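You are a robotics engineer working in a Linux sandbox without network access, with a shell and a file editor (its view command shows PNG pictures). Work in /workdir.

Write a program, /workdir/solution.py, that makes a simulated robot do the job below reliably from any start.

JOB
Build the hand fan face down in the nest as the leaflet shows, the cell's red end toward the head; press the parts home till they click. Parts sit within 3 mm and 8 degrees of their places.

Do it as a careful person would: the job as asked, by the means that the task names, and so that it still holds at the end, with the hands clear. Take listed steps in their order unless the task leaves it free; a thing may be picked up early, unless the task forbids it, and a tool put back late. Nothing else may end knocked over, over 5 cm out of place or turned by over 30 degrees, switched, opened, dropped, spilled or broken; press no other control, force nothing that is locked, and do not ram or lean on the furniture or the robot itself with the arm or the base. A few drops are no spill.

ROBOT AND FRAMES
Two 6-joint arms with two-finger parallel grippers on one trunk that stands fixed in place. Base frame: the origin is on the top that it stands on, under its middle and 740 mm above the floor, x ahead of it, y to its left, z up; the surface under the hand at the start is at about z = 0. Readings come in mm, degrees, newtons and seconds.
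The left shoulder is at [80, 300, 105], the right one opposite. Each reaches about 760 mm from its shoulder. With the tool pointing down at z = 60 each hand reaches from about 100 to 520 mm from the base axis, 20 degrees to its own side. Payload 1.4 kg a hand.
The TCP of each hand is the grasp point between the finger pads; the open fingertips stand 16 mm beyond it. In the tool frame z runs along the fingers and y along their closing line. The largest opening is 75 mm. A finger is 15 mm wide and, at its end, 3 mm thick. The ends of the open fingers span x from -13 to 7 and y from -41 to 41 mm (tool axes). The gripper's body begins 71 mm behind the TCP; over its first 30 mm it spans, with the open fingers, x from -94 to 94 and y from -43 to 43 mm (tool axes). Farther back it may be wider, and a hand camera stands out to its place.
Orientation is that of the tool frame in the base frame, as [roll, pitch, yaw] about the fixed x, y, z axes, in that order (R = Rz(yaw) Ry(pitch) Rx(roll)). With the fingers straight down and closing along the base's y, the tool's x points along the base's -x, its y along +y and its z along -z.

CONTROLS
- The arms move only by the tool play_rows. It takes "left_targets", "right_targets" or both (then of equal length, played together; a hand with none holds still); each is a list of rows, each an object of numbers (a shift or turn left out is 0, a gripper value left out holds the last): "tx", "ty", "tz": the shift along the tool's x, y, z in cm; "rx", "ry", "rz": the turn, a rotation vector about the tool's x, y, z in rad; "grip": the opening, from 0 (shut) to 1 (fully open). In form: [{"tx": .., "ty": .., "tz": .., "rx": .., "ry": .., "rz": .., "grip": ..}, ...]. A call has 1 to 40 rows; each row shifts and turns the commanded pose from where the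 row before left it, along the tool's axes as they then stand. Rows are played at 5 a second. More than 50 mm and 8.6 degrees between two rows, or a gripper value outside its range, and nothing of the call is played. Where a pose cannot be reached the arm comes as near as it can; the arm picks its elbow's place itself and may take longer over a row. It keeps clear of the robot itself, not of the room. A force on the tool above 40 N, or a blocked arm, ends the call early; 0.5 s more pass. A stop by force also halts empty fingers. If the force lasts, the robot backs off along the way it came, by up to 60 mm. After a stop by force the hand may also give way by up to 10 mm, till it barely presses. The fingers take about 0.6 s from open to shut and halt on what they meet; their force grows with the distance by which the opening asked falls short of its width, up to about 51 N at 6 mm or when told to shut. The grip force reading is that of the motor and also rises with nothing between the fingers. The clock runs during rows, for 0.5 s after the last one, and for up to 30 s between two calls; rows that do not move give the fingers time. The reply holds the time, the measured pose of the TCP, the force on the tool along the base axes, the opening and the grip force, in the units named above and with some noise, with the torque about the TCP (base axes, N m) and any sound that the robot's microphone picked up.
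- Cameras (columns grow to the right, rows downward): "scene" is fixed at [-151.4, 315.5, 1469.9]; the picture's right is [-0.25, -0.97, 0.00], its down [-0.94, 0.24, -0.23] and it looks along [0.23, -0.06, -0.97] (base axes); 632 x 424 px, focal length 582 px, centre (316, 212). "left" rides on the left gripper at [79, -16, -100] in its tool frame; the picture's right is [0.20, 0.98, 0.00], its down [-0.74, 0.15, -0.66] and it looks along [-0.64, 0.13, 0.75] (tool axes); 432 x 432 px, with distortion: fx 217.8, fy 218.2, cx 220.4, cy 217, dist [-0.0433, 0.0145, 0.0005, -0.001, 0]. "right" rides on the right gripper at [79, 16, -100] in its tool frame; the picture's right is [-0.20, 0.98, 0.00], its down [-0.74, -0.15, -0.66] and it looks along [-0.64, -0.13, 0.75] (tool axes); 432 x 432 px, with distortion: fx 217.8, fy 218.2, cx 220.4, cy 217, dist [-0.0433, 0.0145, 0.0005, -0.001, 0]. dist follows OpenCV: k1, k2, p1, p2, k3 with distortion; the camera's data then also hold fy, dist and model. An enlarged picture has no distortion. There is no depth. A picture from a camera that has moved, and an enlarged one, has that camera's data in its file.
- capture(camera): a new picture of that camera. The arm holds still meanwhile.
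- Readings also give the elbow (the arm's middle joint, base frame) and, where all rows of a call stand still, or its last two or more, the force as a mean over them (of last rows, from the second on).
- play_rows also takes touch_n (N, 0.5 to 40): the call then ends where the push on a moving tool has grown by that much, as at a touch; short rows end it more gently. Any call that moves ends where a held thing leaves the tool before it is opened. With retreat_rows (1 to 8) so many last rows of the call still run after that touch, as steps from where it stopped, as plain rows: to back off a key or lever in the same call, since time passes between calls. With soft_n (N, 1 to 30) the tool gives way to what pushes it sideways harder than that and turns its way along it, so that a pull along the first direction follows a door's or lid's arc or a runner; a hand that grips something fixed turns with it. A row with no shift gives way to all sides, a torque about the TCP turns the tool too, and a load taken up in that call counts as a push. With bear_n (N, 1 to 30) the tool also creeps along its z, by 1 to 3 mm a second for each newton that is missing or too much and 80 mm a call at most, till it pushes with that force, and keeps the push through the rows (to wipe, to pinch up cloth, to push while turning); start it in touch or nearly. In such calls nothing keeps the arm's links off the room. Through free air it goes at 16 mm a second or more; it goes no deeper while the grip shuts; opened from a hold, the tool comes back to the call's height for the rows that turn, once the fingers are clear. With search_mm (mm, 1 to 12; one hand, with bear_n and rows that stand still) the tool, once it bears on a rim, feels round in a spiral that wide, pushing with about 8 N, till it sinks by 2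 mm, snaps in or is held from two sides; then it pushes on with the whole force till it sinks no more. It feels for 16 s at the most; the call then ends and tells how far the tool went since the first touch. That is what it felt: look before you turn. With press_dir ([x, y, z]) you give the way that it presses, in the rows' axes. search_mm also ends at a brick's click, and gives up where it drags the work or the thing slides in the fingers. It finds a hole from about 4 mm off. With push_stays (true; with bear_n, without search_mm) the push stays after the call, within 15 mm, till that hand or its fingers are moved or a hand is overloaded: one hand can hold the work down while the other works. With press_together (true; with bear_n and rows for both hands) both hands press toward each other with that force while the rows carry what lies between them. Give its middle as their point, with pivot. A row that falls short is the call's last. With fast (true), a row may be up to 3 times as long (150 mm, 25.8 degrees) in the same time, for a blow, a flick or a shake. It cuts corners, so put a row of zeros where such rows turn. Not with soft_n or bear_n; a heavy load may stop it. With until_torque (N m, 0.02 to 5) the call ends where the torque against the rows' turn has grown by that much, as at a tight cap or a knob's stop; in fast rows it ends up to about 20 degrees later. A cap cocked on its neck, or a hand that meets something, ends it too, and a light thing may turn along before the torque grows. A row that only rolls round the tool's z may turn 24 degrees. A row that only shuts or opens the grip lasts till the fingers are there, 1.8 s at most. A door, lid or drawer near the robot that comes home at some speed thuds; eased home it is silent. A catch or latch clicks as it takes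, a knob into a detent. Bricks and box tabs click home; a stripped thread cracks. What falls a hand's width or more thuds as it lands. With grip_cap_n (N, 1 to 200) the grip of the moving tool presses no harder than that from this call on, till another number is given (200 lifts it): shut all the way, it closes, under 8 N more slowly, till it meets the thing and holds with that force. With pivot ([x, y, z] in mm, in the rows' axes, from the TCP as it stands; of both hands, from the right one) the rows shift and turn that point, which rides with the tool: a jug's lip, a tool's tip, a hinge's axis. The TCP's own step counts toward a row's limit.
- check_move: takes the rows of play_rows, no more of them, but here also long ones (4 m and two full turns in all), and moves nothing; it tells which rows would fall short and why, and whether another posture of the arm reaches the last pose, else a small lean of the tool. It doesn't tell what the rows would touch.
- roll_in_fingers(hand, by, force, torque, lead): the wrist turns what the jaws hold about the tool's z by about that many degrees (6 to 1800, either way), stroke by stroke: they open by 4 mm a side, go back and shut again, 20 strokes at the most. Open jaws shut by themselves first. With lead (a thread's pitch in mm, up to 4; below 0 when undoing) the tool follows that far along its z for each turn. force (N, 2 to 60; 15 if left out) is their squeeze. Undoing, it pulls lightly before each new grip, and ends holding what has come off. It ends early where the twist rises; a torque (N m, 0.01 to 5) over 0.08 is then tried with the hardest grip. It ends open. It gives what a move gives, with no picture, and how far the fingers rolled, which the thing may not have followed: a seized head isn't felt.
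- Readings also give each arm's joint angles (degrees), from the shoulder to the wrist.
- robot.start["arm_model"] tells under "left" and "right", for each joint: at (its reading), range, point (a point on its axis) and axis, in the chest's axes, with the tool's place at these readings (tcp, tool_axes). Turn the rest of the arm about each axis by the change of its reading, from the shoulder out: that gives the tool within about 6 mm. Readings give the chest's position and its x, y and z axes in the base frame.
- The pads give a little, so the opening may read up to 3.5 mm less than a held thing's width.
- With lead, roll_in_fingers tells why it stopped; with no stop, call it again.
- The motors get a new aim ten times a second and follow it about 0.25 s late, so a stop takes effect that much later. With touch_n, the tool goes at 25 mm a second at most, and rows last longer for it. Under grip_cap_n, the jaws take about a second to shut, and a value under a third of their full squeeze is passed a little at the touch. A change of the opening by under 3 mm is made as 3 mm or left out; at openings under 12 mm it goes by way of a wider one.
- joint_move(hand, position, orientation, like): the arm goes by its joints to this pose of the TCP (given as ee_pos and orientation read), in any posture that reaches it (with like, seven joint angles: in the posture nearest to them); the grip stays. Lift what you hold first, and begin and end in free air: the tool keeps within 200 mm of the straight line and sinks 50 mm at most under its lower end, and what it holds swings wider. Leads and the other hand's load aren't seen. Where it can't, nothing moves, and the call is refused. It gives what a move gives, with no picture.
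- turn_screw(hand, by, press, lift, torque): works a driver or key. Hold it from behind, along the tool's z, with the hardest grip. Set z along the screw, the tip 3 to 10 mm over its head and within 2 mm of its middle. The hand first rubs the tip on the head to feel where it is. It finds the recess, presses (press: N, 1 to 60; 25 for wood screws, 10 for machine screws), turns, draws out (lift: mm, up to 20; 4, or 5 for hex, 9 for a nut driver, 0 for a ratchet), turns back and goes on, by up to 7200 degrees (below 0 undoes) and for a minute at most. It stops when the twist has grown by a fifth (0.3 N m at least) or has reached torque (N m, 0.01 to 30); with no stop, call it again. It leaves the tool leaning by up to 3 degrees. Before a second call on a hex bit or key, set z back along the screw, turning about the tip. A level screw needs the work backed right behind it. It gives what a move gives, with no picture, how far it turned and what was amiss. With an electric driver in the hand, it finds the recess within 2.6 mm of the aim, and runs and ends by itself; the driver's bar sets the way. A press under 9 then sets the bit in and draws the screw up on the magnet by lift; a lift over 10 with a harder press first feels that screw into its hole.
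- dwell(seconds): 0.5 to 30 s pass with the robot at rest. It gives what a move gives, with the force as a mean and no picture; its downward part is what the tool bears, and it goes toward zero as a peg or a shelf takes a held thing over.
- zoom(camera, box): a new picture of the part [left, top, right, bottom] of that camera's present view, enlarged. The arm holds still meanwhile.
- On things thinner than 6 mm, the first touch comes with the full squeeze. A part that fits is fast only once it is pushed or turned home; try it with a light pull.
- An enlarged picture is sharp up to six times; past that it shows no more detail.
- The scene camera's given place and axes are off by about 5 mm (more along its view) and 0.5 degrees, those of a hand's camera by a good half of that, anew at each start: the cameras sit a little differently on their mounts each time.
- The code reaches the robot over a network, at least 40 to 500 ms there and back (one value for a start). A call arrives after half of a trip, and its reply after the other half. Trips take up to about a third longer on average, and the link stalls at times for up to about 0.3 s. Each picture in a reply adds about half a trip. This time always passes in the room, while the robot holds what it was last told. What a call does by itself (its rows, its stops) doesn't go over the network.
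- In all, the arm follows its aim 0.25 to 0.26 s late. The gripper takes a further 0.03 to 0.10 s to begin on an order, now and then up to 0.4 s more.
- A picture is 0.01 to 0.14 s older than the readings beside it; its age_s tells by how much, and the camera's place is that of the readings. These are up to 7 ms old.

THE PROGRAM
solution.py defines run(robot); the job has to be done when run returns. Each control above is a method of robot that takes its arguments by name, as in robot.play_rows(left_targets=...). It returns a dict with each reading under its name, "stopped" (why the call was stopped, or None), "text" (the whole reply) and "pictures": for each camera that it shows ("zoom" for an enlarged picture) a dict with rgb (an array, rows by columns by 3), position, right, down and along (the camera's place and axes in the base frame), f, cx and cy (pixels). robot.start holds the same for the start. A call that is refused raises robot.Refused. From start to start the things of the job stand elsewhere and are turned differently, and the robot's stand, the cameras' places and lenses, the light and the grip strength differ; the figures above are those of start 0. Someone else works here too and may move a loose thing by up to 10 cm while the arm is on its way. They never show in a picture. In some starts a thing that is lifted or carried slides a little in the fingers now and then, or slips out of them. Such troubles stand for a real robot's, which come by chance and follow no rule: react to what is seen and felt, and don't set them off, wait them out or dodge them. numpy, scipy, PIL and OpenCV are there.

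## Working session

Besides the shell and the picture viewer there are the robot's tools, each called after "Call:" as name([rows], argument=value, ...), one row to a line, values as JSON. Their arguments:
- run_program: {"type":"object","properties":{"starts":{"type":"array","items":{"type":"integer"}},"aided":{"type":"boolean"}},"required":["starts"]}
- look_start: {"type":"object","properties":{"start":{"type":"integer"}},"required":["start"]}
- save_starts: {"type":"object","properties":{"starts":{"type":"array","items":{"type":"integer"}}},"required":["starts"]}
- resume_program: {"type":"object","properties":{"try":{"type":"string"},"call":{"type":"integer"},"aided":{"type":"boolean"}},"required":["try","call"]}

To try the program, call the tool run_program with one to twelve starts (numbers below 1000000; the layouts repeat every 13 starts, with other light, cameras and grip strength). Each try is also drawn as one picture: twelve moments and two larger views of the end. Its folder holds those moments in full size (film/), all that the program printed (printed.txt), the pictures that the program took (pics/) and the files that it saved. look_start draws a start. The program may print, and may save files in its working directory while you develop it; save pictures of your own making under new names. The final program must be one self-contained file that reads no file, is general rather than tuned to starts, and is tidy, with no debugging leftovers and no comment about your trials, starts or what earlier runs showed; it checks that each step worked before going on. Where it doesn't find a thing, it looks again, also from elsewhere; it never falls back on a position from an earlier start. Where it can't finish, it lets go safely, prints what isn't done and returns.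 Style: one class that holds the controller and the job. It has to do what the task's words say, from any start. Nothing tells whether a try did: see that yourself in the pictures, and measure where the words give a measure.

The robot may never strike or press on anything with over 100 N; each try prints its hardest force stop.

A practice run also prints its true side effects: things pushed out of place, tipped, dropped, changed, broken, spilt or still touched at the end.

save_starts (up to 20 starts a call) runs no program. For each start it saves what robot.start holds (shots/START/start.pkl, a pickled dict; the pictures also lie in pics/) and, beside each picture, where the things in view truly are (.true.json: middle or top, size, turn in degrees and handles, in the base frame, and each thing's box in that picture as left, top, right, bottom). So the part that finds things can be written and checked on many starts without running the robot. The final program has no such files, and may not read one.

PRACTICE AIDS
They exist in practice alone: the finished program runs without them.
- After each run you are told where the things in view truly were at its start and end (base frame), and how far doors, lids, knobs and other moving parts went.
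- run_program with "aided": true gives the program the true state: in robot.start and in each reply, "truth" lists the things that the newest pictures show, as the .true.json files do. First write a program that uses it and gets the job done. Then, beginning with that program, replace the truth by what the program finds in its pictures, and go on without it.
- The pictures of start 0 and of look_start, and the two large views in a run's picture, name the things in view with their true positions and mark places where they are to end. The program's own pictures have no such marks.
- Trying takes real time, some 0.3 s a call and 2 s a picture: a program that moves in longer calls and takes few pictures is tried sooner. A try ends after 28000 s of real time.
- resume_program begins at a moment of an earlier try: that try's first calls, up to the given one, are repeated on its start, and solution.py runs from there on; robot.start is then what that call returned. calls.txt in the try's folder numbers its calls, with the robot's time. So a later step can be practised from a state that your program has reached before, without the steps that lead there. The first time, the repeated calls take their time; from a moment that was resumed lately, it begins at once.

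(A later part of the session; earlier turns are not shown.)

View /workdir/tmp/a.png

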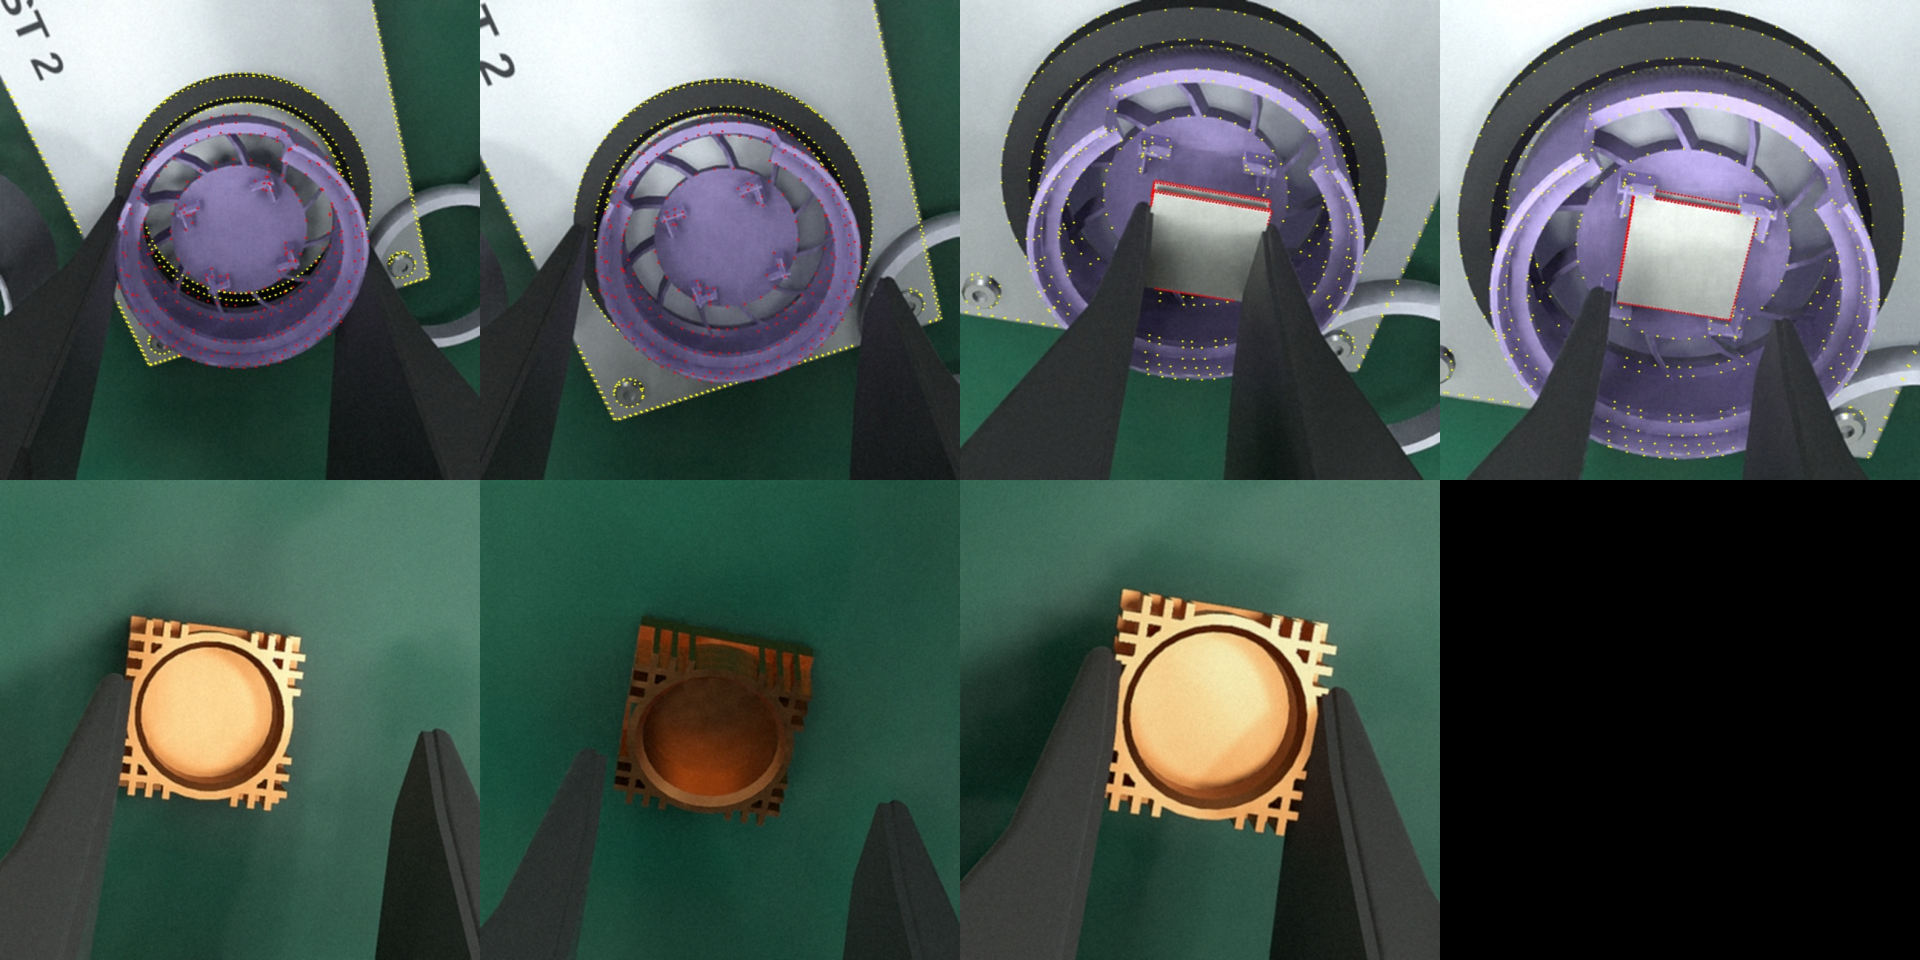

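```bash
cd /workdir; ls; wc -l src/* dev/*; cat mk
```

```text
__pycache__
dev
mk
pics
runs
shots
solution.py
src
start0
tmp
   144 src/a_geo.py
   243 src/b_vis.py
   181 src/c_models.py
   142 src/d_arm.py
   377 src/e_job.py
   129 src/f_find.py
   102 src/g_plan.py
   185 src/h_move.py
    47 dev/devlib.py
   105 dev/geo.py
    95 dev/lib0.py
   114 dev/m.py
     9 dev/res.sh
    35 dev/t1.py
    69 dev/t2.py
    23 dev/t3.py
    68 dev/t4.py
    64 dev/tools.py
   177 dev/vis.py
  2309 total
#!/bin/sh
# mk body.py : dev build (with #D lines, devlib, body).  mk : final build
cd /workdir
if [ -n "$1" ]; then cat src/[a-y]_*.py dev/devlib.py $1 > solution.py; else cat src/[a-z]_*.py | grep -v '#D$' > solution.py; fi
python3 -m py_compile solution.py && echo built
```

```bash
cd /workdir; cat src/a_geo.py src/b_vis.py
```

```text
"""Builds the hand fan in its nest, part by part as the leaflet shows.

Lengths are in mm and angles in degrees. Every part has an edge model in its own frame (origin under its
middle, +y toward the fan's head). Laying these models on the camera pictures gives the parts' poses, the
errors of the arms' readings and the pose of whatever is in the fingers.
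"""
from types import SimpleNamespace

import cv2
import numpy as np
from scipy import ndimage
from scipy.optimize import least_squares
from scipy.spatial import cKDTree
from scipy.spatial.transform import Rotation

# ---------------------------------------------------------------- poses


def pose(p=(0, 0, 0), R=None):
    T = np.eye(4)
    T[:3, 3] = p
    if R is not None:
        T[:3, :3] = R
    return T


def rot(axes, degrees):
    return Rotation.from_euler(axes, degrees, degrees=True).as_matrix()


def spin(axis, degrees):
    return pose(R=rot(axis, degrees))


def inv(T):
    return pose(-T[:3, :3].T @ T[:3, 3], T[:3, :3].T)


def apply(T, points):
    return np.asarray(points, float) @ T[:3, :3].T + T[:3, 3]


def rotvec(R):
    return Rotation.from_matrix(R[:3, :3]).as_rotvec()


def turn(vector):
    return cv2.Rodrigues(np.asarray(vector, float))[0]


def unit(v):
    return v / (np.linalg.norm(v, axis=-1, keepdims=True) + 1e-12)


def heading(T):
    return np.degrees(np.arctan2(T[1, 0] - T[0, 1], T[0, 0] + T[1, 1]))


def wrap(angle, period=360):
    return (angle + period / 2) % period - period / 2


def offset(A, B):
    """Shift (mm) and turn (radians) that bring pose A to pose B, in base axes."""
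    return np.r_[B[:3, 3] - A[:3, 3], rotvec(B[:3, :3] @ A[:3, :3].T)]


def nudged(T, step):
    return pose(T[:3, 3] + step[:3], turn(step[3:]) @ T[:3, :3])


def raised(T, height):
    return pose([0, 0, height]) @ T


# ---------------------------------------------------------------- meshes


def loft(rings, closed=False):
    """Mesh through a row of equally long point rings, joined up or capped at both ends."""
    rings = np.asarray(rings, float)
    n, m = rings.shape[:2]
    faces = []
    for i in range(n if closed else n - 1):
        for j in range(m):
            a, b, c, d = i * m + j, i * m + (j + 1) % m, (i + 1) % n * m + (j + 1) % m, (i + 1) % n * m + j
            faces += [(a, b, c), (a, c, d)]
    if not closed:
        for j in range(1, m - 1):
            faces += [(0, j + 1, j), ((n - 1) * m, (n - 1) * m + j, (n - 1) * m + j + 1)]
    V, F = rings.reshape(-1, 3), np.array(faces)
    return V, F if np.linalg.det(V[F]).sum() > 0 else F[:, ::-1]


def lathe(profile, first=0, last=360, sides=48):
    """An (r, z) outline turned about z."""
    r, z = np.array(profile, float).T
    whole = last - first == 360
    angles = np.radians(np.linspace(first, last, sides + 1)[:sides + 1 - whole])
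    return loft([np.c_[r * np.cos(a), r * np.sin(a), z] for a in angles], whole)


def turned(profile):
    """A full round body with this (r, z) side."""
    a = np.arange(32) * np.pi / 16
    return loft([np.c_[r * np.cos(a), r * np.sin(a), np.full(32, z)] for r, z in profile])


def tube(inner, outer, low, high, **kw):
    return lathe([(inner, low), (outer, low), (outer, high), (inner, high)], **kw)


def disc(radius, low, high, at=(0, 0), sides=32):
    a = np.arange(sides) * 2 * np.pi / sides
    return prism(np.c_[at[0] + radius * np.cos(a), at[1] + radius * np.sin(a)], low, high)


def prism(outline, low, high, axes=(0, 1, 2)):
    """An outline drawn out along the third of the given axes."""
    return loft([np.c_[outline, np.full(len(outline), h)][:, np.argsort(axes)] for h in (low, high)])


def box(x0, x1, y0, y1, z0, z1):
    return prism([(x0, y0), (x1, y0), (x1, y1), (x0, y1)], z0, z1)


def wire(path):
    """A hair-thin mesh along a level path."""
    path = np.array(path, float)
    side = np.cross(unit(np.gradient(path, axis=0)), [0, 0, 1])
    a = np.arange(4)[:, None] * np.pi / 2
    return loft([p + 0.1 * (np.cos(a) * s + np.sin(a) * [0, 0, 1]) for p, s in zip(path, side)])


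def moved(mesh, T):
    return apply(T, mesh[0]), mesh[1]


def repeated(meshes, times):
    return [moved(mesh, spin("z", 360 * k / times)) for mesh in meshes for k in range(times)]


def mirrored(mesh):
    return [mesh, (mesh[0] * [-1, 1, 1], mesh[1][:, ::-1])]


def solid(meshes, plain=()):
    """Meshes joined into one shape, with the edges that a camera can see; those of plain meshes are left out."""
    marked, meshes = len(meshes), [*meshes, *plain]
    starts = np.cumsum([0] + [len(V) for V, _ in meshes])
    V = np.vstack([V for V, _ in meshes])
    F = np.vstack([F + s for (_, F), s in zip(meshes, starts)])
    a, b, c = V[F].transpose(1, 0, 2)
    normal = unit(np.cross(b - a, c - a))
    sides = np.sort(F[:, [0, 1, 1, 2, 2, 0]].reshape(-1, 2), axis=1)
    order = np.lexsort(sides.T)
    edges, beside = sides[order[::2]], order.reshape(-1, 2) // 3
    bend = np.abs((normal[beside[:, 0]] * normal[beside[:, 1]]).sum(1))
    keep = (bend < 0.99995) & (edges[:, 0] < starts[marked])
    return SimpleNamespace(V=V, F=F, normal=normal, edges=edges[keep], beside=beside[keep], sharp=bend[keep] < 0.93,
                           gleam=0)


def joined(items):
    """One shape made of (shape, pose) pairs."""
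    vertices, faces = (np.cumsum([0] + [len(getattr(shape, key)) for shape, _ in items]) for key in "VF")
    pieces = [(apply(T, s.V), s.F + v, s.normal @ T[:3, :3].T, s.edges + v, s.beside + f, s.sharp)
              for (s, T), v, f in zip(items, vertices, faces)]
    names = "V", "F", "normal", "edges", "beside", "sharp"
    return SimpleNamespace(gleam=0, **{name: np.concatenate(piece) for name, piece in zip(names, zip(*pieces))})


def facing(shape, eye):
    return ((eye - shape.V[shape.F[:, 0]]) * shape.normal).sum(1) > 0


def hides(shape, eye, points):
    """Which of the points lie behind the shape as seen from the eye."""
    a, b, c = (shape.V[shape.F[facing(shape, eye)]] - eye).transpose(1, 0, 2)
    volume = (a * np.cross(b, c)).sum(1)[:, None]
    rays = (points - eye).astype(np.float32)
    u, v, w = (rays @ (np.cross(p, q) / volume).T.astype(np.float32) for p, q in ((b, c), (c, a), (a, b)))
    beyond = 1 + 0.25 / np.linalg.norm(rays, axis=1, keepdims=True)
    return ((np.minimum(np.minimum(u, v), w) > 0) & (u + v + w > beyond)).any(1)


def outline(shape, eye, count):
    """Evenly spread points on the visible edges, as edge numbers and shares of their length."""
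    front = facing(shape, eye)[shape.beside]
    seen = np.flatnonzero((front[:, 0] != front[:, 1]) | (shape.sharp & front[:, 0]))
    a, b = shape.V[shape.edges[seen]].transpose(1, 0, 2)
    length = np.linalg.norm(np.cross(b - a, unit(a - eye)), axis=1) + 1e-6
    ends = np.cumsum(length)
    marks = (np.arange(count) + 0.5) * ends[-1] / count
    k = np.searchsorted(ends, marks)
    edge, share = seen[k], 1 - (ends[k] - marks) / length[k]
    free = ~hides(shape, eye, on_edges(shape, edge, share)[0])
    return edge[free], share[free]


def on_edges(shape, edge, share):
    a, b = shape.V[shape.edges[edge]].transpose(1, 0, 2)
    return a + share[:, None] * (b - a), unit(b - a)


# ---------------------------------------------------------------- pictures


def camera_pose(picture):
    axes = np.c_[picture["right"], picture["down"], picture["along"]]
    return pose(picture["position"], Rotation.from_matrix(axes).as_matrix())


def as_view(picture, T):
    """A picture without distortion, taken from the camera pose T."""
    rgb = picture["rgb"]
    return SimpleNamespace(T=T, rgb=rgb, f=picture["f"], c=np.array([picture["cx"], picture["cy"]]) - 0.5,
                           size=np.array(rgb.shape[1::-1]), screens=[], responses={},
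                           smooth=cv2.GaussianBlur(rgb.astype(np.float32), (0, 0), 0.7))


def project(view, points):
    X = apply(inv(view.T), points)
    return view.c + view.f * X[..., :2] / np.maximum(X[..., 2:], 1)


def inside(view, uv, margin=3):
    return ((uv > margin) & (uv < view.size - 1 - margin)).all(-1)


def ground(view, uv, height=0):
    """Where the rays through these pixels meet a level plane."""
    rays = np.insert((np.asarray(uv) - view.c) / view.f, 2, 1, axis=-1) @ view.T[:3, :3].T
    return view.T[:3, 3] + rays * (height - view.T[2, 3]) / np.minimum(rays[..., 2:], -1e-3)


def sample(image, uv):
    uv = np.float32(uv)
    return cv2.remap(image, uv[..., 0], uv[..., 1], cv2.INTER_LINEAR, borderMode=cv2.BORDER_REPLICATE)


def pixels_per_mm(view, point):
    return view.f / max(apply(inv(view.T), point)[2], 1)


def unscreened(view, X, screens=()):
    """Which points are in the picture and behind none of the (shape, pose) screens."""
    keep = inside(view, project(view, X))
    for screen, S in [*view.screens, *screens]:
        keep[keep] = ~hides(screen, apply(inv(S), view.T[:3, 3]), apply(inv(S), X[keep]))
    return keep


def visible(view, shape, T, screens, count):
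    edge, share = outline(shape, apply(inv(T), view.T[:3, 3]), count)
    keep = unscreened(view, apply(T, on_edges(shape, edge, share)[0]), screens)
    return edge[keep], share[keep]


def silhouette(view, shape, T):
    """Mask of the pixels that the shape covers."""
    mask = np.zeros(view.size[::-1], np.uint8)
    corners = apply(T, shape.V)[shape.F[facing(shape, apply(inv(T), view.T[:3, 3]))]]
    corners = corners[(apply(inv(view.T), corners)[..., 2] > 5).all(1)]
    for triangle in np.rint(project(view, corners)).astype(np.int32):
        cv2.fillConvexPoly(mask, triangle, 1)
    return mask


def green(view):
    r, g, b = view.smooth.transpose(2, 0, 1)
    return ((g - r) / (g + r + 10) > 0.07) & (g > 0.95 * b)


def redness(view, point):
    r, g, b = sample(view.smooth, project(view, point)[None, None])[0, 0]
    return (r - max(g, b)) / (r + g + b + 30)


def lines(view, X, along):
    """Pixels of edge points and the normals of the edges there."""
    uv = project(view, X)
    t = unit(project(view, X + 0.1 * along) - uv)
    return uv, np.stack([-t[..., 1], t[..., 0]], -1)


def match(view, uv, normal, spread, gleam):
    """Offset along the normal to the likeliest colour step for each edge point, and how much it counts.

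    With a gleam (pixels) it seeks the middle of a bright line of that half width instead."""
    reach = int(2.5 * (spread + gleam)) + 4
    s = np.arange(-reach, reach + 1)
    line = uv[:, None] + s[:, None] * normal[:, None]
    side = normal[:, None, ::-1] * [1.5, -1.5]
    colour = sum(sample(view.smooth, line + k * side) for k in (-1, 0, 1)) / 3
    if gleam:
        g = -0.5 * gleam ** 2 * ndimage.gaussian_filter1d(colour[..., 0], gleam, order=2, mode="nearest")[:, 1:-1]
    else:
        g = np.linalg.norm(colour[:, 2:] - colour[:, :-2], axis=2) / 2
    a, b, c = g[:, :-2], g[:, 1:-1], g[:, 2:]
    at = s[2:-2] + np.clip(0.5 * (a - c) / np.minimum(a - 2 * b + c, -1e-6), -0.5, 0.5)
    weight = ((b > a) & (b >= c) & (b > 2)) * b / (b + 8) * np.exp(-0.5 * (at / spread) ** 2)
    best = np.arange(len(uv)), weight.argmax(1)
    return at[best], weight[best]


def slopes(view, X, normal, centre):
    """How far edge points move along their normals (pixels) for a shift and a turn about the centre."""
    Y = apply(inv(view.T), X)
    g = np.c_[normal, -(normal * Y[:, :2]).sum(1) / Y[:, 2]] * view.f / Y[:, 2:] @ view.T[:3, :3].T
    return np.c_[g, np.cross(X - centre, g)]


def responses(view, shrink):
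    """For eight directions, how clearly an edge of that direction passes each pixel of a smaller copy."""
    if shrink not in view.responses:
        small = cv2.resize(view.smooth, None, fx=1 / shrink, fy=1 / shrink, interpolation=cv2.INTER_AREA)
        gx, gy = (cv2.Sobel(small, cv2.CV_32F, *d, scale=1 / 8) for d in ((1, 0), (0, 1)))
        g = [np.linalg.norm(gx * np.float32(np.cos(a)) + gy * np.float32(np.sin(a)), axis=2)
             for a in np.arange(8) * np.pi / 8]
        view.responses[shrink] = [cv2.GaussianBlur((g[k] - g[k - 4]).clip(0) / (g[k] + 6), (0, 0), 0.8)
                                  for k in range(8)]
    return view.responses[shrink]


def search(view, shape, poses, radius, cell, screens=(), keep=4):
    """The best fitting few of the poses, each shifted level by up to the radius."""
    scale = pixels_per_mm(view, poses[0][:3, 3])
    shrink = max(1, round(cell * scale))
    n = int(min(radius * scale / shrink + 1, 150))
    maps = [cv2.copyMakeBorder(m, n, n, n, n, cv2.BORDER_CONSTANT, value=float(m.mean()))
            for m in responses(view, shrink)]
    found = []
    for T in poses:
        X, along = on_edges(shape, *visible(view, shape, T, screens, 350))
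        if len(X) < 15:
            continue
        X = apply(T, X)
        uv, normal = lines(view, X, along @ T[:3, :3].T)
        kinds = np.round(np.arctan2(normal[:, 1], normal[:, 0]) * 8 / np.pi).astype(int) % 8
        cells = np.clip((uv + 0.5) / shrink, 0, np.array(maps[0].shape[::-1]) - 2 * n - 1).astype(int)
        score = sum(maps[k][v:v + 2 * n + 1, u:u + 2 * n + 1] for k, (u, v) in zip(kinds, cells)) / (len(X) + 10)
        middle = X.mean(0)
        for _ in range(2):
            _, best, _, at = cv2.minMaxLoc(score)
            cv2.circle(score, at, 3, 0, -1)
            shift = ground(view, project(view, middle) + (np.array(at) - n) * shrink, middle[2]) - middle
            found.append((best, pose(shift) @ T))
    return [T for _, T in sorted(found, key=lambda f: -f[0])[:keep]]


def spread_of(sigma, axes=np.eye(4)):
    """Covariance for deviations given in mm and degrees along and about the axes of a pose."""
    R = np.kron(np.eye(2), axes[:3, :3])
    return R @ np.diag(np.r_[sigma[:3], np.radians(sigma[3:])] ** 2) @ R.T


def fit(sights, T, sigma, reach, screens=(), expected=None, count=700):
    """Pose that lays each (view, shape) pair's edges on its picture, from up to reach (mm) off.

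    It is held to the expected pose by sigma. Edges may all lie a trifle wide or narrow, so size alone does not
    settle the distance. Gives the pose, the share of the edges that were met, and the covariance."""
    expected = T if expected is None else expected
    firm = np.linalg.inv(spread_of(sigma) if np.ndim(sigma) == 1 else sigma)
    view, shape = sights[0]
    widest = max(reach * pixels_per_mm(view, apply(T, shape.V.mean(0))), 2)
    for spread in np.geomspace(widest, 1.2, 2 + int(np.log(widest / 1.2) / 0.5)):
        marks = [(view, shape, *on_edges(shape, *visible(view, shape, T, screens, count))) for view, shape in sights]
        marks = [m for m in marks if len(m[2]) > 5]
        if not marks:
            return T, 0.0, np.linalg.inv(firm)
        for _ in range(3):
            H, b, met = np.pad(firm, (0, 1)), np.append(firm @ offset(T, expected), 0), []
            H[6, 6] = (0.04 + 0.2 * sights[0][1].gleam) ** -2
            for view, shape, X, along in marks:
                X = apply(T, X)
                uv, normal = lines(view, X, along @ T[:3, :3].T)
                away, weight = match(view, uv, normal, spread, shape.gleam * pixels_per_mm(view, T[:3, 3]))
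                J, arms = slopes(view, X, normal, T[:3, 3]), X - X.mean(0)
                J = np.c_[J, (J[:, :3] * arms).sum(1) / np.linalg.norm(arms, axis=1).mean()]
                met.append(weight)
                weight = weight / (spread ** 2 + 2 * away ** 2) * 250 / count
                H += J.T @ (J * weight[:, None])
                b += J.T @ (away * weight)
            T = nudged(T, np.linalg.solve(H, b)[:6])
    met = np.concatenate(met)
    return T, met.sum() / (len(met) + 10), np.linalg.inv(H)[:6, :6]
```

```bash
cd /workdir; cat src/c_models.py src/d_arm.py
```

```text
# ---------------------------------------------------------------- models


def nest():
    plate = loft([[(-49.35 + e, -164.4 + e, z), (49.35 - e, -164.4 + e, z), (49.35 - e, 44.15 - e, z),
                   (-49.35 + e, 44.15 - e, z)] for e, z in ((0, 8.9), (0, 9.3), (0.7, 10))])
    cheek = prism([(17.5, 22.9), (23.9, 22.9), (23.9, 30.7), (19.5, 33.1), (17.5, 30.4)], -118, -104.2, (0, 2, 1))
    return solid([plate, lathe([(30, 10), (37, 10), (37, 16.9), (31.8, 16.9), (30, 14.85)]),
                  box(-23.9, 23.9, -118, -104.2, 10, 22.9), *mirrored(cheek), box(-7.8, 7.8, -158, -148.3, 10, 32.15),
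                  *[disc(4.2, 10, 12, (x, y), 12) for x in (-41.15, 41.15) for y in (-156.2, 35.7)]],
                 [box(-49.3, 49.3, -164.3, 44.1, 0, 8.9)])


PEDESTALS = (-50, 0, 50)


def pallet():
    return solid([box(-75, 75, -28, 28, 0, 5)], [box(x - 6, x + 6, -6, 6, 5, 14) for x in PEDESTALS])


def housing():
    foot = [(27.55, 4.9), (25.4, 4.9), (25.4, 0), (28.3, 0), (29.5, 1.25)]
    rim = [(29.5, 26), (28.25, 26), (27.55, 24.7), (27.55, 22.1), (24.45, 22.1), (24.45, 20.3), (27.55, 20.3)]
    post = prism([(10.4, 6.25), (11.8, 6.25), (11.8, 11.95), (10.4, 10.65)], 7, 11.8, (0, 2, 1))
    return solid([lathe(foot + rim, -50.2, 230.2, 40), lathe(foot + [(29.5, 12.8), (27.55, 12.8)], 230.2, 309.8, 10),
                  disc(18.05, 0, 6.25, sides=40), *repeated(mirrored(post), 4)])


def tile():
    return solid([box(-10.05, 10.05, -10.05, 10.05, z, z + 0.65) for z in (0.15, 3.2)], [box(-9, 9, -9, 9, 0.8, 3.2)])


def heat_sink():
    fins = [m for y, x in ((4, 8.6), (6, 7.4), (8, 5.2)) for m in mirrored(box(x, 10, y - 0.4, y + 0.4, 8.95, 9))]
    cup = lathe([(7.86, 3), (8.66, 3), (9.65, 8.95), (9.65, 9), (8.66, 9), (7.86, 7.95)], sides=32)
    return solid([box(-10, 10, -10, 10, 0, 2.95), cup, *repeated(fins, 4)], [tube(8, 9.55, 2.95, 8.9, sides=16)])


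def motor():
    return solid([turned([(6.9, 0), (7.47, 0.6), (7.47, 2.4)]), disc(7.47, 2.4, 13.05), disc(0.9, 13.05, 20.7, sides=20)])


def rotor():
    blade = loft([[(r * np.cos(a), r * np.sin(a), 1.9 + 11.1 * s + e)
                   for r, e in ((8.3, -0.27), (12.5, -0.27), (19.25, -0.27), (19.25, 0.27), (12.5, 0.27), (8.3, 0.27))
                   for a in [np.radians(68.75 * s + 0.2 * (r - 19.25))]] for s in np.linspace(0, 1, 7)])
    return solid([turned([(8.97, 0.85), (8.97, 14.4), (8.22, 16.6)]), *repeated([blade], 5)])


def frame():
    pairs = [box(15.27, 17.05, -130.45, -21.5, 4.8, 13), box(9.82, 14.87, -113.25, -59.15, 2, 9.84),
             *[box(9.82, 14.87, y - 0.92, y + 0.92, 9.84, 11.87) for y in (-76.85, -93.8)],
             *[box(13.93, 15.27, y - 3.9, y + 3.9, 9.84, 15.3) for y in (-58.15, -102.4)]]
    return solid([lathe([(23, 9), (27, 9), (27, 14.2), (26.35, 17), (23, 17)], -76.1, 256.1, 44),
                  tube(23, 27, 9, 12, first=256.1, last=283.9, sides=4), *[m for pair in pairs for m in mirrored(pair)],
                  box(-13.5, 13.5, -52.6, -27.15, 2, 8.6), box(-9, 9, -28.8, -27.6, 8.6, 11.55),
                  *[box(-3, 3, y - 0.3, y + 0.3, 4.8, 15.1) for y in (-53.35, -120.15)],
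                  box(-15.27, 15.27, -121.6, -120.4, 2, 13), box(-10.2, 10.2, -124.57, -121.9, 9.1, 12.8),
                  box(-10.2, 10.2, -130.45, -127.5, 9.1, 12.8)],
                 [box(-15.27, 15.27, -130.35, -25, 1, 2), box(-10.1, 10.1, -130.35, -121.9, 2, 9.1)])


def board():
    return solid([box(-13, 13, -11, 11, 0, 1.05), box(-5.8, 5.8, -5.8, 5.8, 1.05, 9.2),
                  box(-12.15, -7.65, -3.95, 3.95, 1.05, 4.45), box(7.65, 12.5, -4.25, 4.25, 1.05, 3.9),
                  box(-5, 3, 7.2, 10.15, 1.05, 2.5)])


def cell():
    return solid([moved(turned(profile), pose([0, 0, 9]) @ spin("x", -90))
                  for profile in ([(8.2, -32.3), (9, -31.5), (9, 20.3)], [(9, 20.3), (9, 30.4), (8.2, 31.2)])])


def clamp():
    return solid([box(-12.5, 12.5, -7.1, 7.1, 10.4, 11.4), *mirrored(box(9.9, 12.5, -7.1, 7.1, 0, 10.4))])


def wire_loop():
    bow = [(12.8 * np.cos(a), 11.9 * np.sin(a) - 1.4, 2) for a in np.linspace(np.pi, 2 * np.pi, 13)]
    shape = solid([wire([(-12.8, 16, 2), *bow, (12.8, 16, 2)]), *mirrored(wire([(8.7, 15.1, 2), (11.4, 15.1, 2)]))])
    shape.gleam = 1.1
    return shape


def shell():
    drum = lathe([(28.05, 0), (29.5, 0), (29.5, 31), (28.1, 31), (27.4, 30.15), (27.4, 24.3), (24.35, 24.3),
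                  (24.35, 22.4), (28.05, 22.4)])
    steps = [box(-x, x, -124.5, -27.8, *z) for x, z in ((16.9, (0, 8)), (15.37, (8, 9.7)), (13.45, (9.7, 11.65)))]
    return solid([drum, *steps, box(-10.45, 10.45, -130.5, -124.5, 0, 11.65),
                  *mirrored(box(29.5, 30.65, -1.8, 1.8, -14.2, 13.15))])


def grille():
    return solid([tube(24.87, 27, 1.4, 4.2), turned([(7, 3.7), (7, 12), (6.05, 13)])])


def trim_ring():
    return solid([lathe([(24.33, 0.2), (26, 0.2), (26, 3.6), (29.5, 3.6), (29.5, 9.75), (28.4, 11), (26.3, 11),
                         (24.33, 8.3)])])


TIP = 16.0
DOWN = pose(R=np.diag([-1.0, 1.0, -1.0]))
# Cross-sections of a finger: distance from its tip, back edge (tool x), inner and outer face (from the opening).
FINGER = np.array([(0, -6.3, 0, 2.5), (1, -7.2, 0, 3.05), (27, -28, 0.3, 7.6), (50, -49, 3, 17), (76, -94, 3, 27)])


def fingers(width, margin=0.0, sections=FINGER):
    m, w = margin, width / 2
    V, F = loft([[(x - m, w + a - m, z), (6.5 + m, w + a - m, z), (6.5 + m, w + b + m, z), (x - m, w + b + m, z)]
                 for d, x, a, b in sections for z in [TIP - d + m * (d == 0)]])
    return [(V, F), (V * [1, -1, 1], F[:, ::-1])]


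def gripper(width, margin):
    return solid(fingers(width, margin) + [box(-94, 12, -70, 70, -95, -56)])


# ---------------------------------------------------------------- the parts, in the leaflet's order


def holds(tip, width, headings=(0,), leans=(0,), slack=9):
    """Grasps with the middle of the fingertips at a point of the part; at heading 0 they close along its y."""
    return [SimpleNamespace(pose=pose(tip) @ spin("z", a) @ DOWN @ spin("y", lean) @ pose([0, 0, -TIP]), width=width,
                            opening=min(width + slack, 74), lean=abs(lean)) for a in headings for lean in leans]


def leaning(grasp, lean):
    """The grasp with the hand leaning further about its closing line, and a little higher for it."""
    T = pose([0, 0, 3.5 * abs(np.sin(np.radians(lean)))]) @ grasp.pose @ pose([0, 0, TIP]) @ spin("y", lean)
    return SimpleNamespace(**{**vars(grasp), "pose": T @ pose([0, 0, -TIP]), "lean": abs(lean)})


def new_part(name, shape, period=360, rests=(np.eye(4),), red=None, **more):
    """A part that looks the same after each period of turn about its z; red is a point where it is red."""
    low, high = shape.V.min(0), shape.V.max(0)
    turns = [spin("z", a) for a in range(0, 360, period)]
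    return SimpleNamespace(name=name, shape=shape, period=period, turns=turns, rests=rests, red=red,
                           middle=(low + high) / 2, radius=np.linalg.norm(shape.V - (low + high) / 2, axis=1).max(),
                           **more)


def new_parts():
    """The fan's parts. Each has its seat in the frame of its host, which is the nest or an earlier part.

    entry: how far above its seat it starts to go in. short: how far above its seat the fingers have to let go.
    presses: where fingertips can push it home."""
    across, square, round_ = (90, 270), 90, 15
    lying = pose([0, 0, 7.47]) @ spin("x", 90)
    return [
        new_part("front housing", housing(), host="nest", seat=(0, 0, 10), entry=7, short=0,
                 grasps=holds((0, 0, 12), 59, (60, 75, 90, 105, 120, 240, 255, 270, 285, 300), (0, 15, -15), 14),
                 presses=[holds((0, 0, 26), 55.5, (70, 90, 110, 250, 270, 290))]),
        new_part("cooler tile", tile(), square, host="front housing", seat=(0, 0, 6.25), entry=5.7, short=3.5,
                 grasps=holds((0, 0, 1.3), 20), presses=[holds((0, 0, 4), 0)]),
        new_part("heat sink", heat_sink(), square, host="front housing", seat=(0, 0, 10.25), entry=1.7, short=0,
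                 grasps=holds((0, 0, 3.5), 20), presses=[holds((0, 0, 9), 15)]),
        new_part("motor", motor(), round_, (np.eye(4), lying), host="heat sink", seat=(0, 0, 3), entry=6, short=0,
                 grasps=holds((0, 0, 7.5), 15), presses=[holds((0, 0, 13), 6)]),
        new_part("rotor", rotor(), 72, host="motor", seat=(0, 0, 6.75), entry=14, short=0,
                 grasps=holds((0, 0, 13.3), 18, (0, 18, 36, 54)), presses=[holds((0, 0, 16.6), 0, (0, 36))]),
        new_part("frame", frame(), host="nest", seat=(0, 0, 23), entry=10, short=0,
                 grasps=holds((0, -55, 6), 34, across, (0, 15, -15)), presses=[holds((0, 0, 17), 47, range(60, 360, 60))]),
        new_part("driver board", board(), red=(-9.9, 0, 4.45), host="frame", seat=(0, -40.6, 8.6), entry=6.5, short=0,
                 grasps=holds((0, 0, 5.3), 11.6, across, slack=7) + holds((0, 0, 4), 11.6, (0, 180), slack=7),
                 presses=[holds((0, 0, 9.2), 0, (0, 90, 180, 270))]),
        new_part("cell", cell(), red=(0, 25.5, 18), host="frame", seat=(0, -86.7, 2), entry=12, short=3.5,
                 grasps=holds((0, 0, 6.5), 18, across), presses=[holds((0, 0, 18), 0, (0, 90, 180, 270))]),
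        new_part("cell clamp", clamp(), 180, host="frame", seat=(0, -85.3, 9.84), entry=3.5, short=0,
                 grasps=holds((0, 0, 5), 25, (90,)), presses=[holds((0, 0, 11.4), 0, (0, 90))]),
        new_part("wire loop", wire_loop(), host="frame", seat=(0, -141.2, 8.5), entry=4, short=0,
                 grasps=holds((0, 1, -0.5), 30.5, across), presses=[holds((0, 9, 3.5), 25, across)]),
        new_part("back shell", shell(), rests=(pose([0, 0, 14.7]) @ spin("x", 6.3),), host="frame", seat=(0, 0, 13),
                 entry=14.5, short=0, grasps=holds((0, 0, 17), 59, range(0, 360, 15), (0, 15, -15), 14),
                 presses=[holds((0, 0, 31), 55.5, range(0, 360, 30)), holds((0, -85, 11.65), 15, (0, 90, 180, 270))]),
        new_part("grille", grille(), round_, host="back shell", seat=(0, 0, 24.3), entry=7, short=0,
                 grasps=holds((0, 0, 6.5), 14), presses=[holds((0, 0, 13), 0)]),
        new_part("trim ring", trim_ring(), round_, host="back shell", seat=(0, 0, 27.4), entry=4, short=0,
                 grasps=holds((0, 0, 5), 59, slack=14), presses=[holds((0, 0, 11), 52)])]


# ---------------------------------------------------------------- the arms

SHOULDER = (20.0, 105.0)
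LINKS = np.array([264.0, 252.25, 74.0])
ELBOW_SET = 13.76
WRIST_TO_TCP = np.array([44.0, 0.0, 166.3])
LIMITS = np.array([(-148, 148), (-88, 118), (20, 175), (-88, 88), (-88, 88), (-118, 118)], float)
FRICTION = np.array([0.21, 0.55, 0.5, 0.31, 0.41, 0.37])
BACKLASH = np.array([0.15, 0, 0, 0.05, 0.05, 0])
STIFFNESS = np.array([80, 80, 80, 10, 10, 10]) * 1000 * (np.pi / 180) ** 2


def arm_chain(build, q):
    """Shoulder, elbow, wrist pitch joint and wrist centre for the joint angles q.

    The build tells where the arm stands and how the tool sits on its flange."""
    pitch = np.radians([q[1], q[1] + q[2] - ELBOW_SET, q[1] + q[2] + q[3]])
    out = np.cumsum([SHOULDER[0], *LINKS * np.sin(pitch)])
    up = np.cumsum([SHOULDER[1], *LINKS * np.cos(pitch)])
    return apply(build.stand, np.array([out * np.cos(np.radians(q[0])), out * np.sin(np.radians(q[0])), up]).T)


def tool_pose(build, q):
    a = np.radians(q)
    R = build.stand[:3, :3] @ turn([0, 0, a[0]]) @ turn([0, a[1:4].sum(), 0]) @ turn([a[4], 0, 0]) @ turn([0, 0, a[5]])
    return pose(arm_chain(build, q)[-1] + R @ WRIST_TO_TCP, R) @ build.flange


def joint_angles(build, T):
    """Joint angles for a tool pose; out of reach they leave LIMITS."""
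    T = inv(build.stand) @ T @ inv(build.flange)
    x, y, z = T[:3, 3] - T[:3, :3] @ WRIST_TO_TCP
    swing = np.arctan2(y, x)
    M = turn([0, 0, -swing]) @ T[:3, :3]
    pitch = np.arctan2(M[0, 2], M[2, 2]) % (2 * np.pi)
    out, up = np.hypot(x, y) - SHOULDER[0] - LINKS[2] * np.sin(pitch), z - SHOULDER[1] - LINKS[2] * np.cos(pitch)
    a, b = LINKS[:2]
    bend = np.arccos(min(max((out ** 2 + up ** 2 - a ** 2 - b ** 2) / (2 * a * b), -1), 1))
    shoulder = np.arctan2(out, up) - np.arctan2(b * np.sin(bend), a + b * np.cos(bend))
    elbow = bend + np.radians(ELBOW_SET)
    return np.degrees([swing, shoulder, elbow, pitch - shoulder - elbow, -np.arcsin(min(max(M[1, 2], -1), 1)),
                       np.arctan2(M[1, 0], M[1, 1])])


def jacobian(build, q, point):
    """How a point that rides with the tool moves for a degree of each joint."""
    local = apply(inv(tool_pose(build, q)), point)
    return np.array([apply(tool_pose(build, q + d), local) - point for d in np.eye(6) / 100]).T * 100


def room_in_joints(q):
    return min((q - LIMITS[:, 0]).min(), (LIMITS[:, 1] - q).min())


def straight(A, B, step, turn_step=6.0):
    """Poses from A (left out) to B along a straight line."""
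    d = offset(A, B)
    n = int(max(np.linalg.norm(d[:3]) / step, np.degrees(np.linalg.norm(d[3:])) / turn_step)) + 1
    return [nudged(A, d * k / n) for k in range(1, n + 1)]


def grid(xs, ys, zs):
    return np.stack(np.meshgrid(xs, ys, zs), -1).reshape(-1, 3)


def finger_points():
    """Points on one finger, with its inner face at y = 0."""
    points = []
    for d in (0, 1.5, 3, 5, 7, 9, 12, 15, 19, 23, 28, 34, 41, 50, 58, 67, 76):
        back, inner, outer = (np.interp(d, FINGER[:, 0], FINGER[:, k]) for k in (1, 2, 3))
        back = min(back, -6.3 - 0.94 * d)
        points.append(grid(np.linspace(back, 6.5, 9 + (d > 8) * 5), np.linspace(inner, outer, 3), [TIP - d]))
    return np.vstack(points)


FINGER_POINTS = finger_points()
BALL = unit(np.array([p for p in grid(*[(-1, -0.4, 0.4, 1)] * 3) if np.abs(p).max() == 1]))
HAND_POINTS = np.vstack([grid(np.linspace(-94, 8, 8), np.linspace(-62, 62, 9), [-60, -95]),
                         grid([20, 40, 58, 79, 100], [-36, -12, 12, 36], [-84, -125]),
                         *[BALL * 38 + [-44, 0, z] for z in (-125, -166)]])


def arm_points(build, q, T):
    """Points on the hand's body, the wrist and the forearm."""
    _, elbow, pitch_joint, wrist = arm_chain(build, q)
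    outward = np.cross(pitch_joint - wrist, [np.sin(np.radians(q[0])), -np.cos(np.radians(q[0])), 0]) / LINKS[2]
    balls = [wrist + 45 * outward, pitch_joint, *[pitch_joint + (elbow - pitch_joint) * s for s in (0.25, 0.5)]]
    return np.vstack([apply(T, HAND_POINTS), *[BALL * 42 + p for p in balls]])


# ---------------------------------------------------------------- the bench as a map of heights

MAP_CORNER, MAP_SIZE = np.array([-300, -850]), (1000, 1700)
MAT_CELL = 4
TALL = 400.0


def cells(points):
    """Map rows and columns of points."""
    index = np.clip(np.rint(points[..., :2] - MAP_CORNER).astype(int), 0, np.array(MAP_SIZE) - 1)
    return index[..., 0], index[..., 1]


def round_kernel(radius):
    return cv2.getStructuringElement(cv2.MORPH_ELLIPSE, (2 * radius + 1,) * 2)


def paint_heights(heights, shape, T):
    corners = apply(T, shape.V)[shape.F[shape.normal @ T[2, :3] > 0.02]]
    layer = np.zeros_like(heights)
    tops = corners[..., 2].max(1)
    pixels = np.rint((corners[..., :2] - MAP_CORNER)[..., ::-1] * 8).astype(np.int32)
    for k in np.argsort(tops):
        cv2.fillConvexPoly(layer, pixels[k], float(tops[k]), cv2.LINE_8, 3)
    np.maximum(heights, layer, out=heights)


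def headroom(heights, points):
    return (points[:, 2] - heights[cells(points)]).min()


def widened(heights):
    """The map as it is and with everything on it widened, by margin."""
    maps = {0: heights, 1: cv2.dilate(heights, round_kernel(1)), 3: cv2.dilate(heights, round_kernel(3))}
    for narrow, wide in ((3, 6), (6, 12), (12, 21)):
        maps[wide] = cv2.dilate(maps[narrow], round_kernel(3), iterations=(wide - narrow) // 3)
    return maps


def mat_points():
    x, y = np.meshgrid(*[np.arange(0, n, MAT_CELL) + c for n, c in zip(MAP_SIZE, MAP_CORNER)], indexing="ij")
    return np.stack([x, y, 0 * x], -1)


def behind_mat(mat, least):
    """Map of what lies beyond the last green seen in each lane: there the cartons and the leaflet stand."""
    mat = ndimage.binary_opening(mat, np.ones((2, 3)))
    last = (mat * np.arange(len(mat))[:, None]).max(0) * MAT_CELL
    last = ndimage.grey_opening(ndimage.grey_closing(last, 80 // MAT_CELL), 130 // MAT_CELL)
    return np.arange(MAP_SIZE[0])[:, None] > np.maximum(last, least - MAP_CORNER[0]).repeat(MAT_CELL)
```

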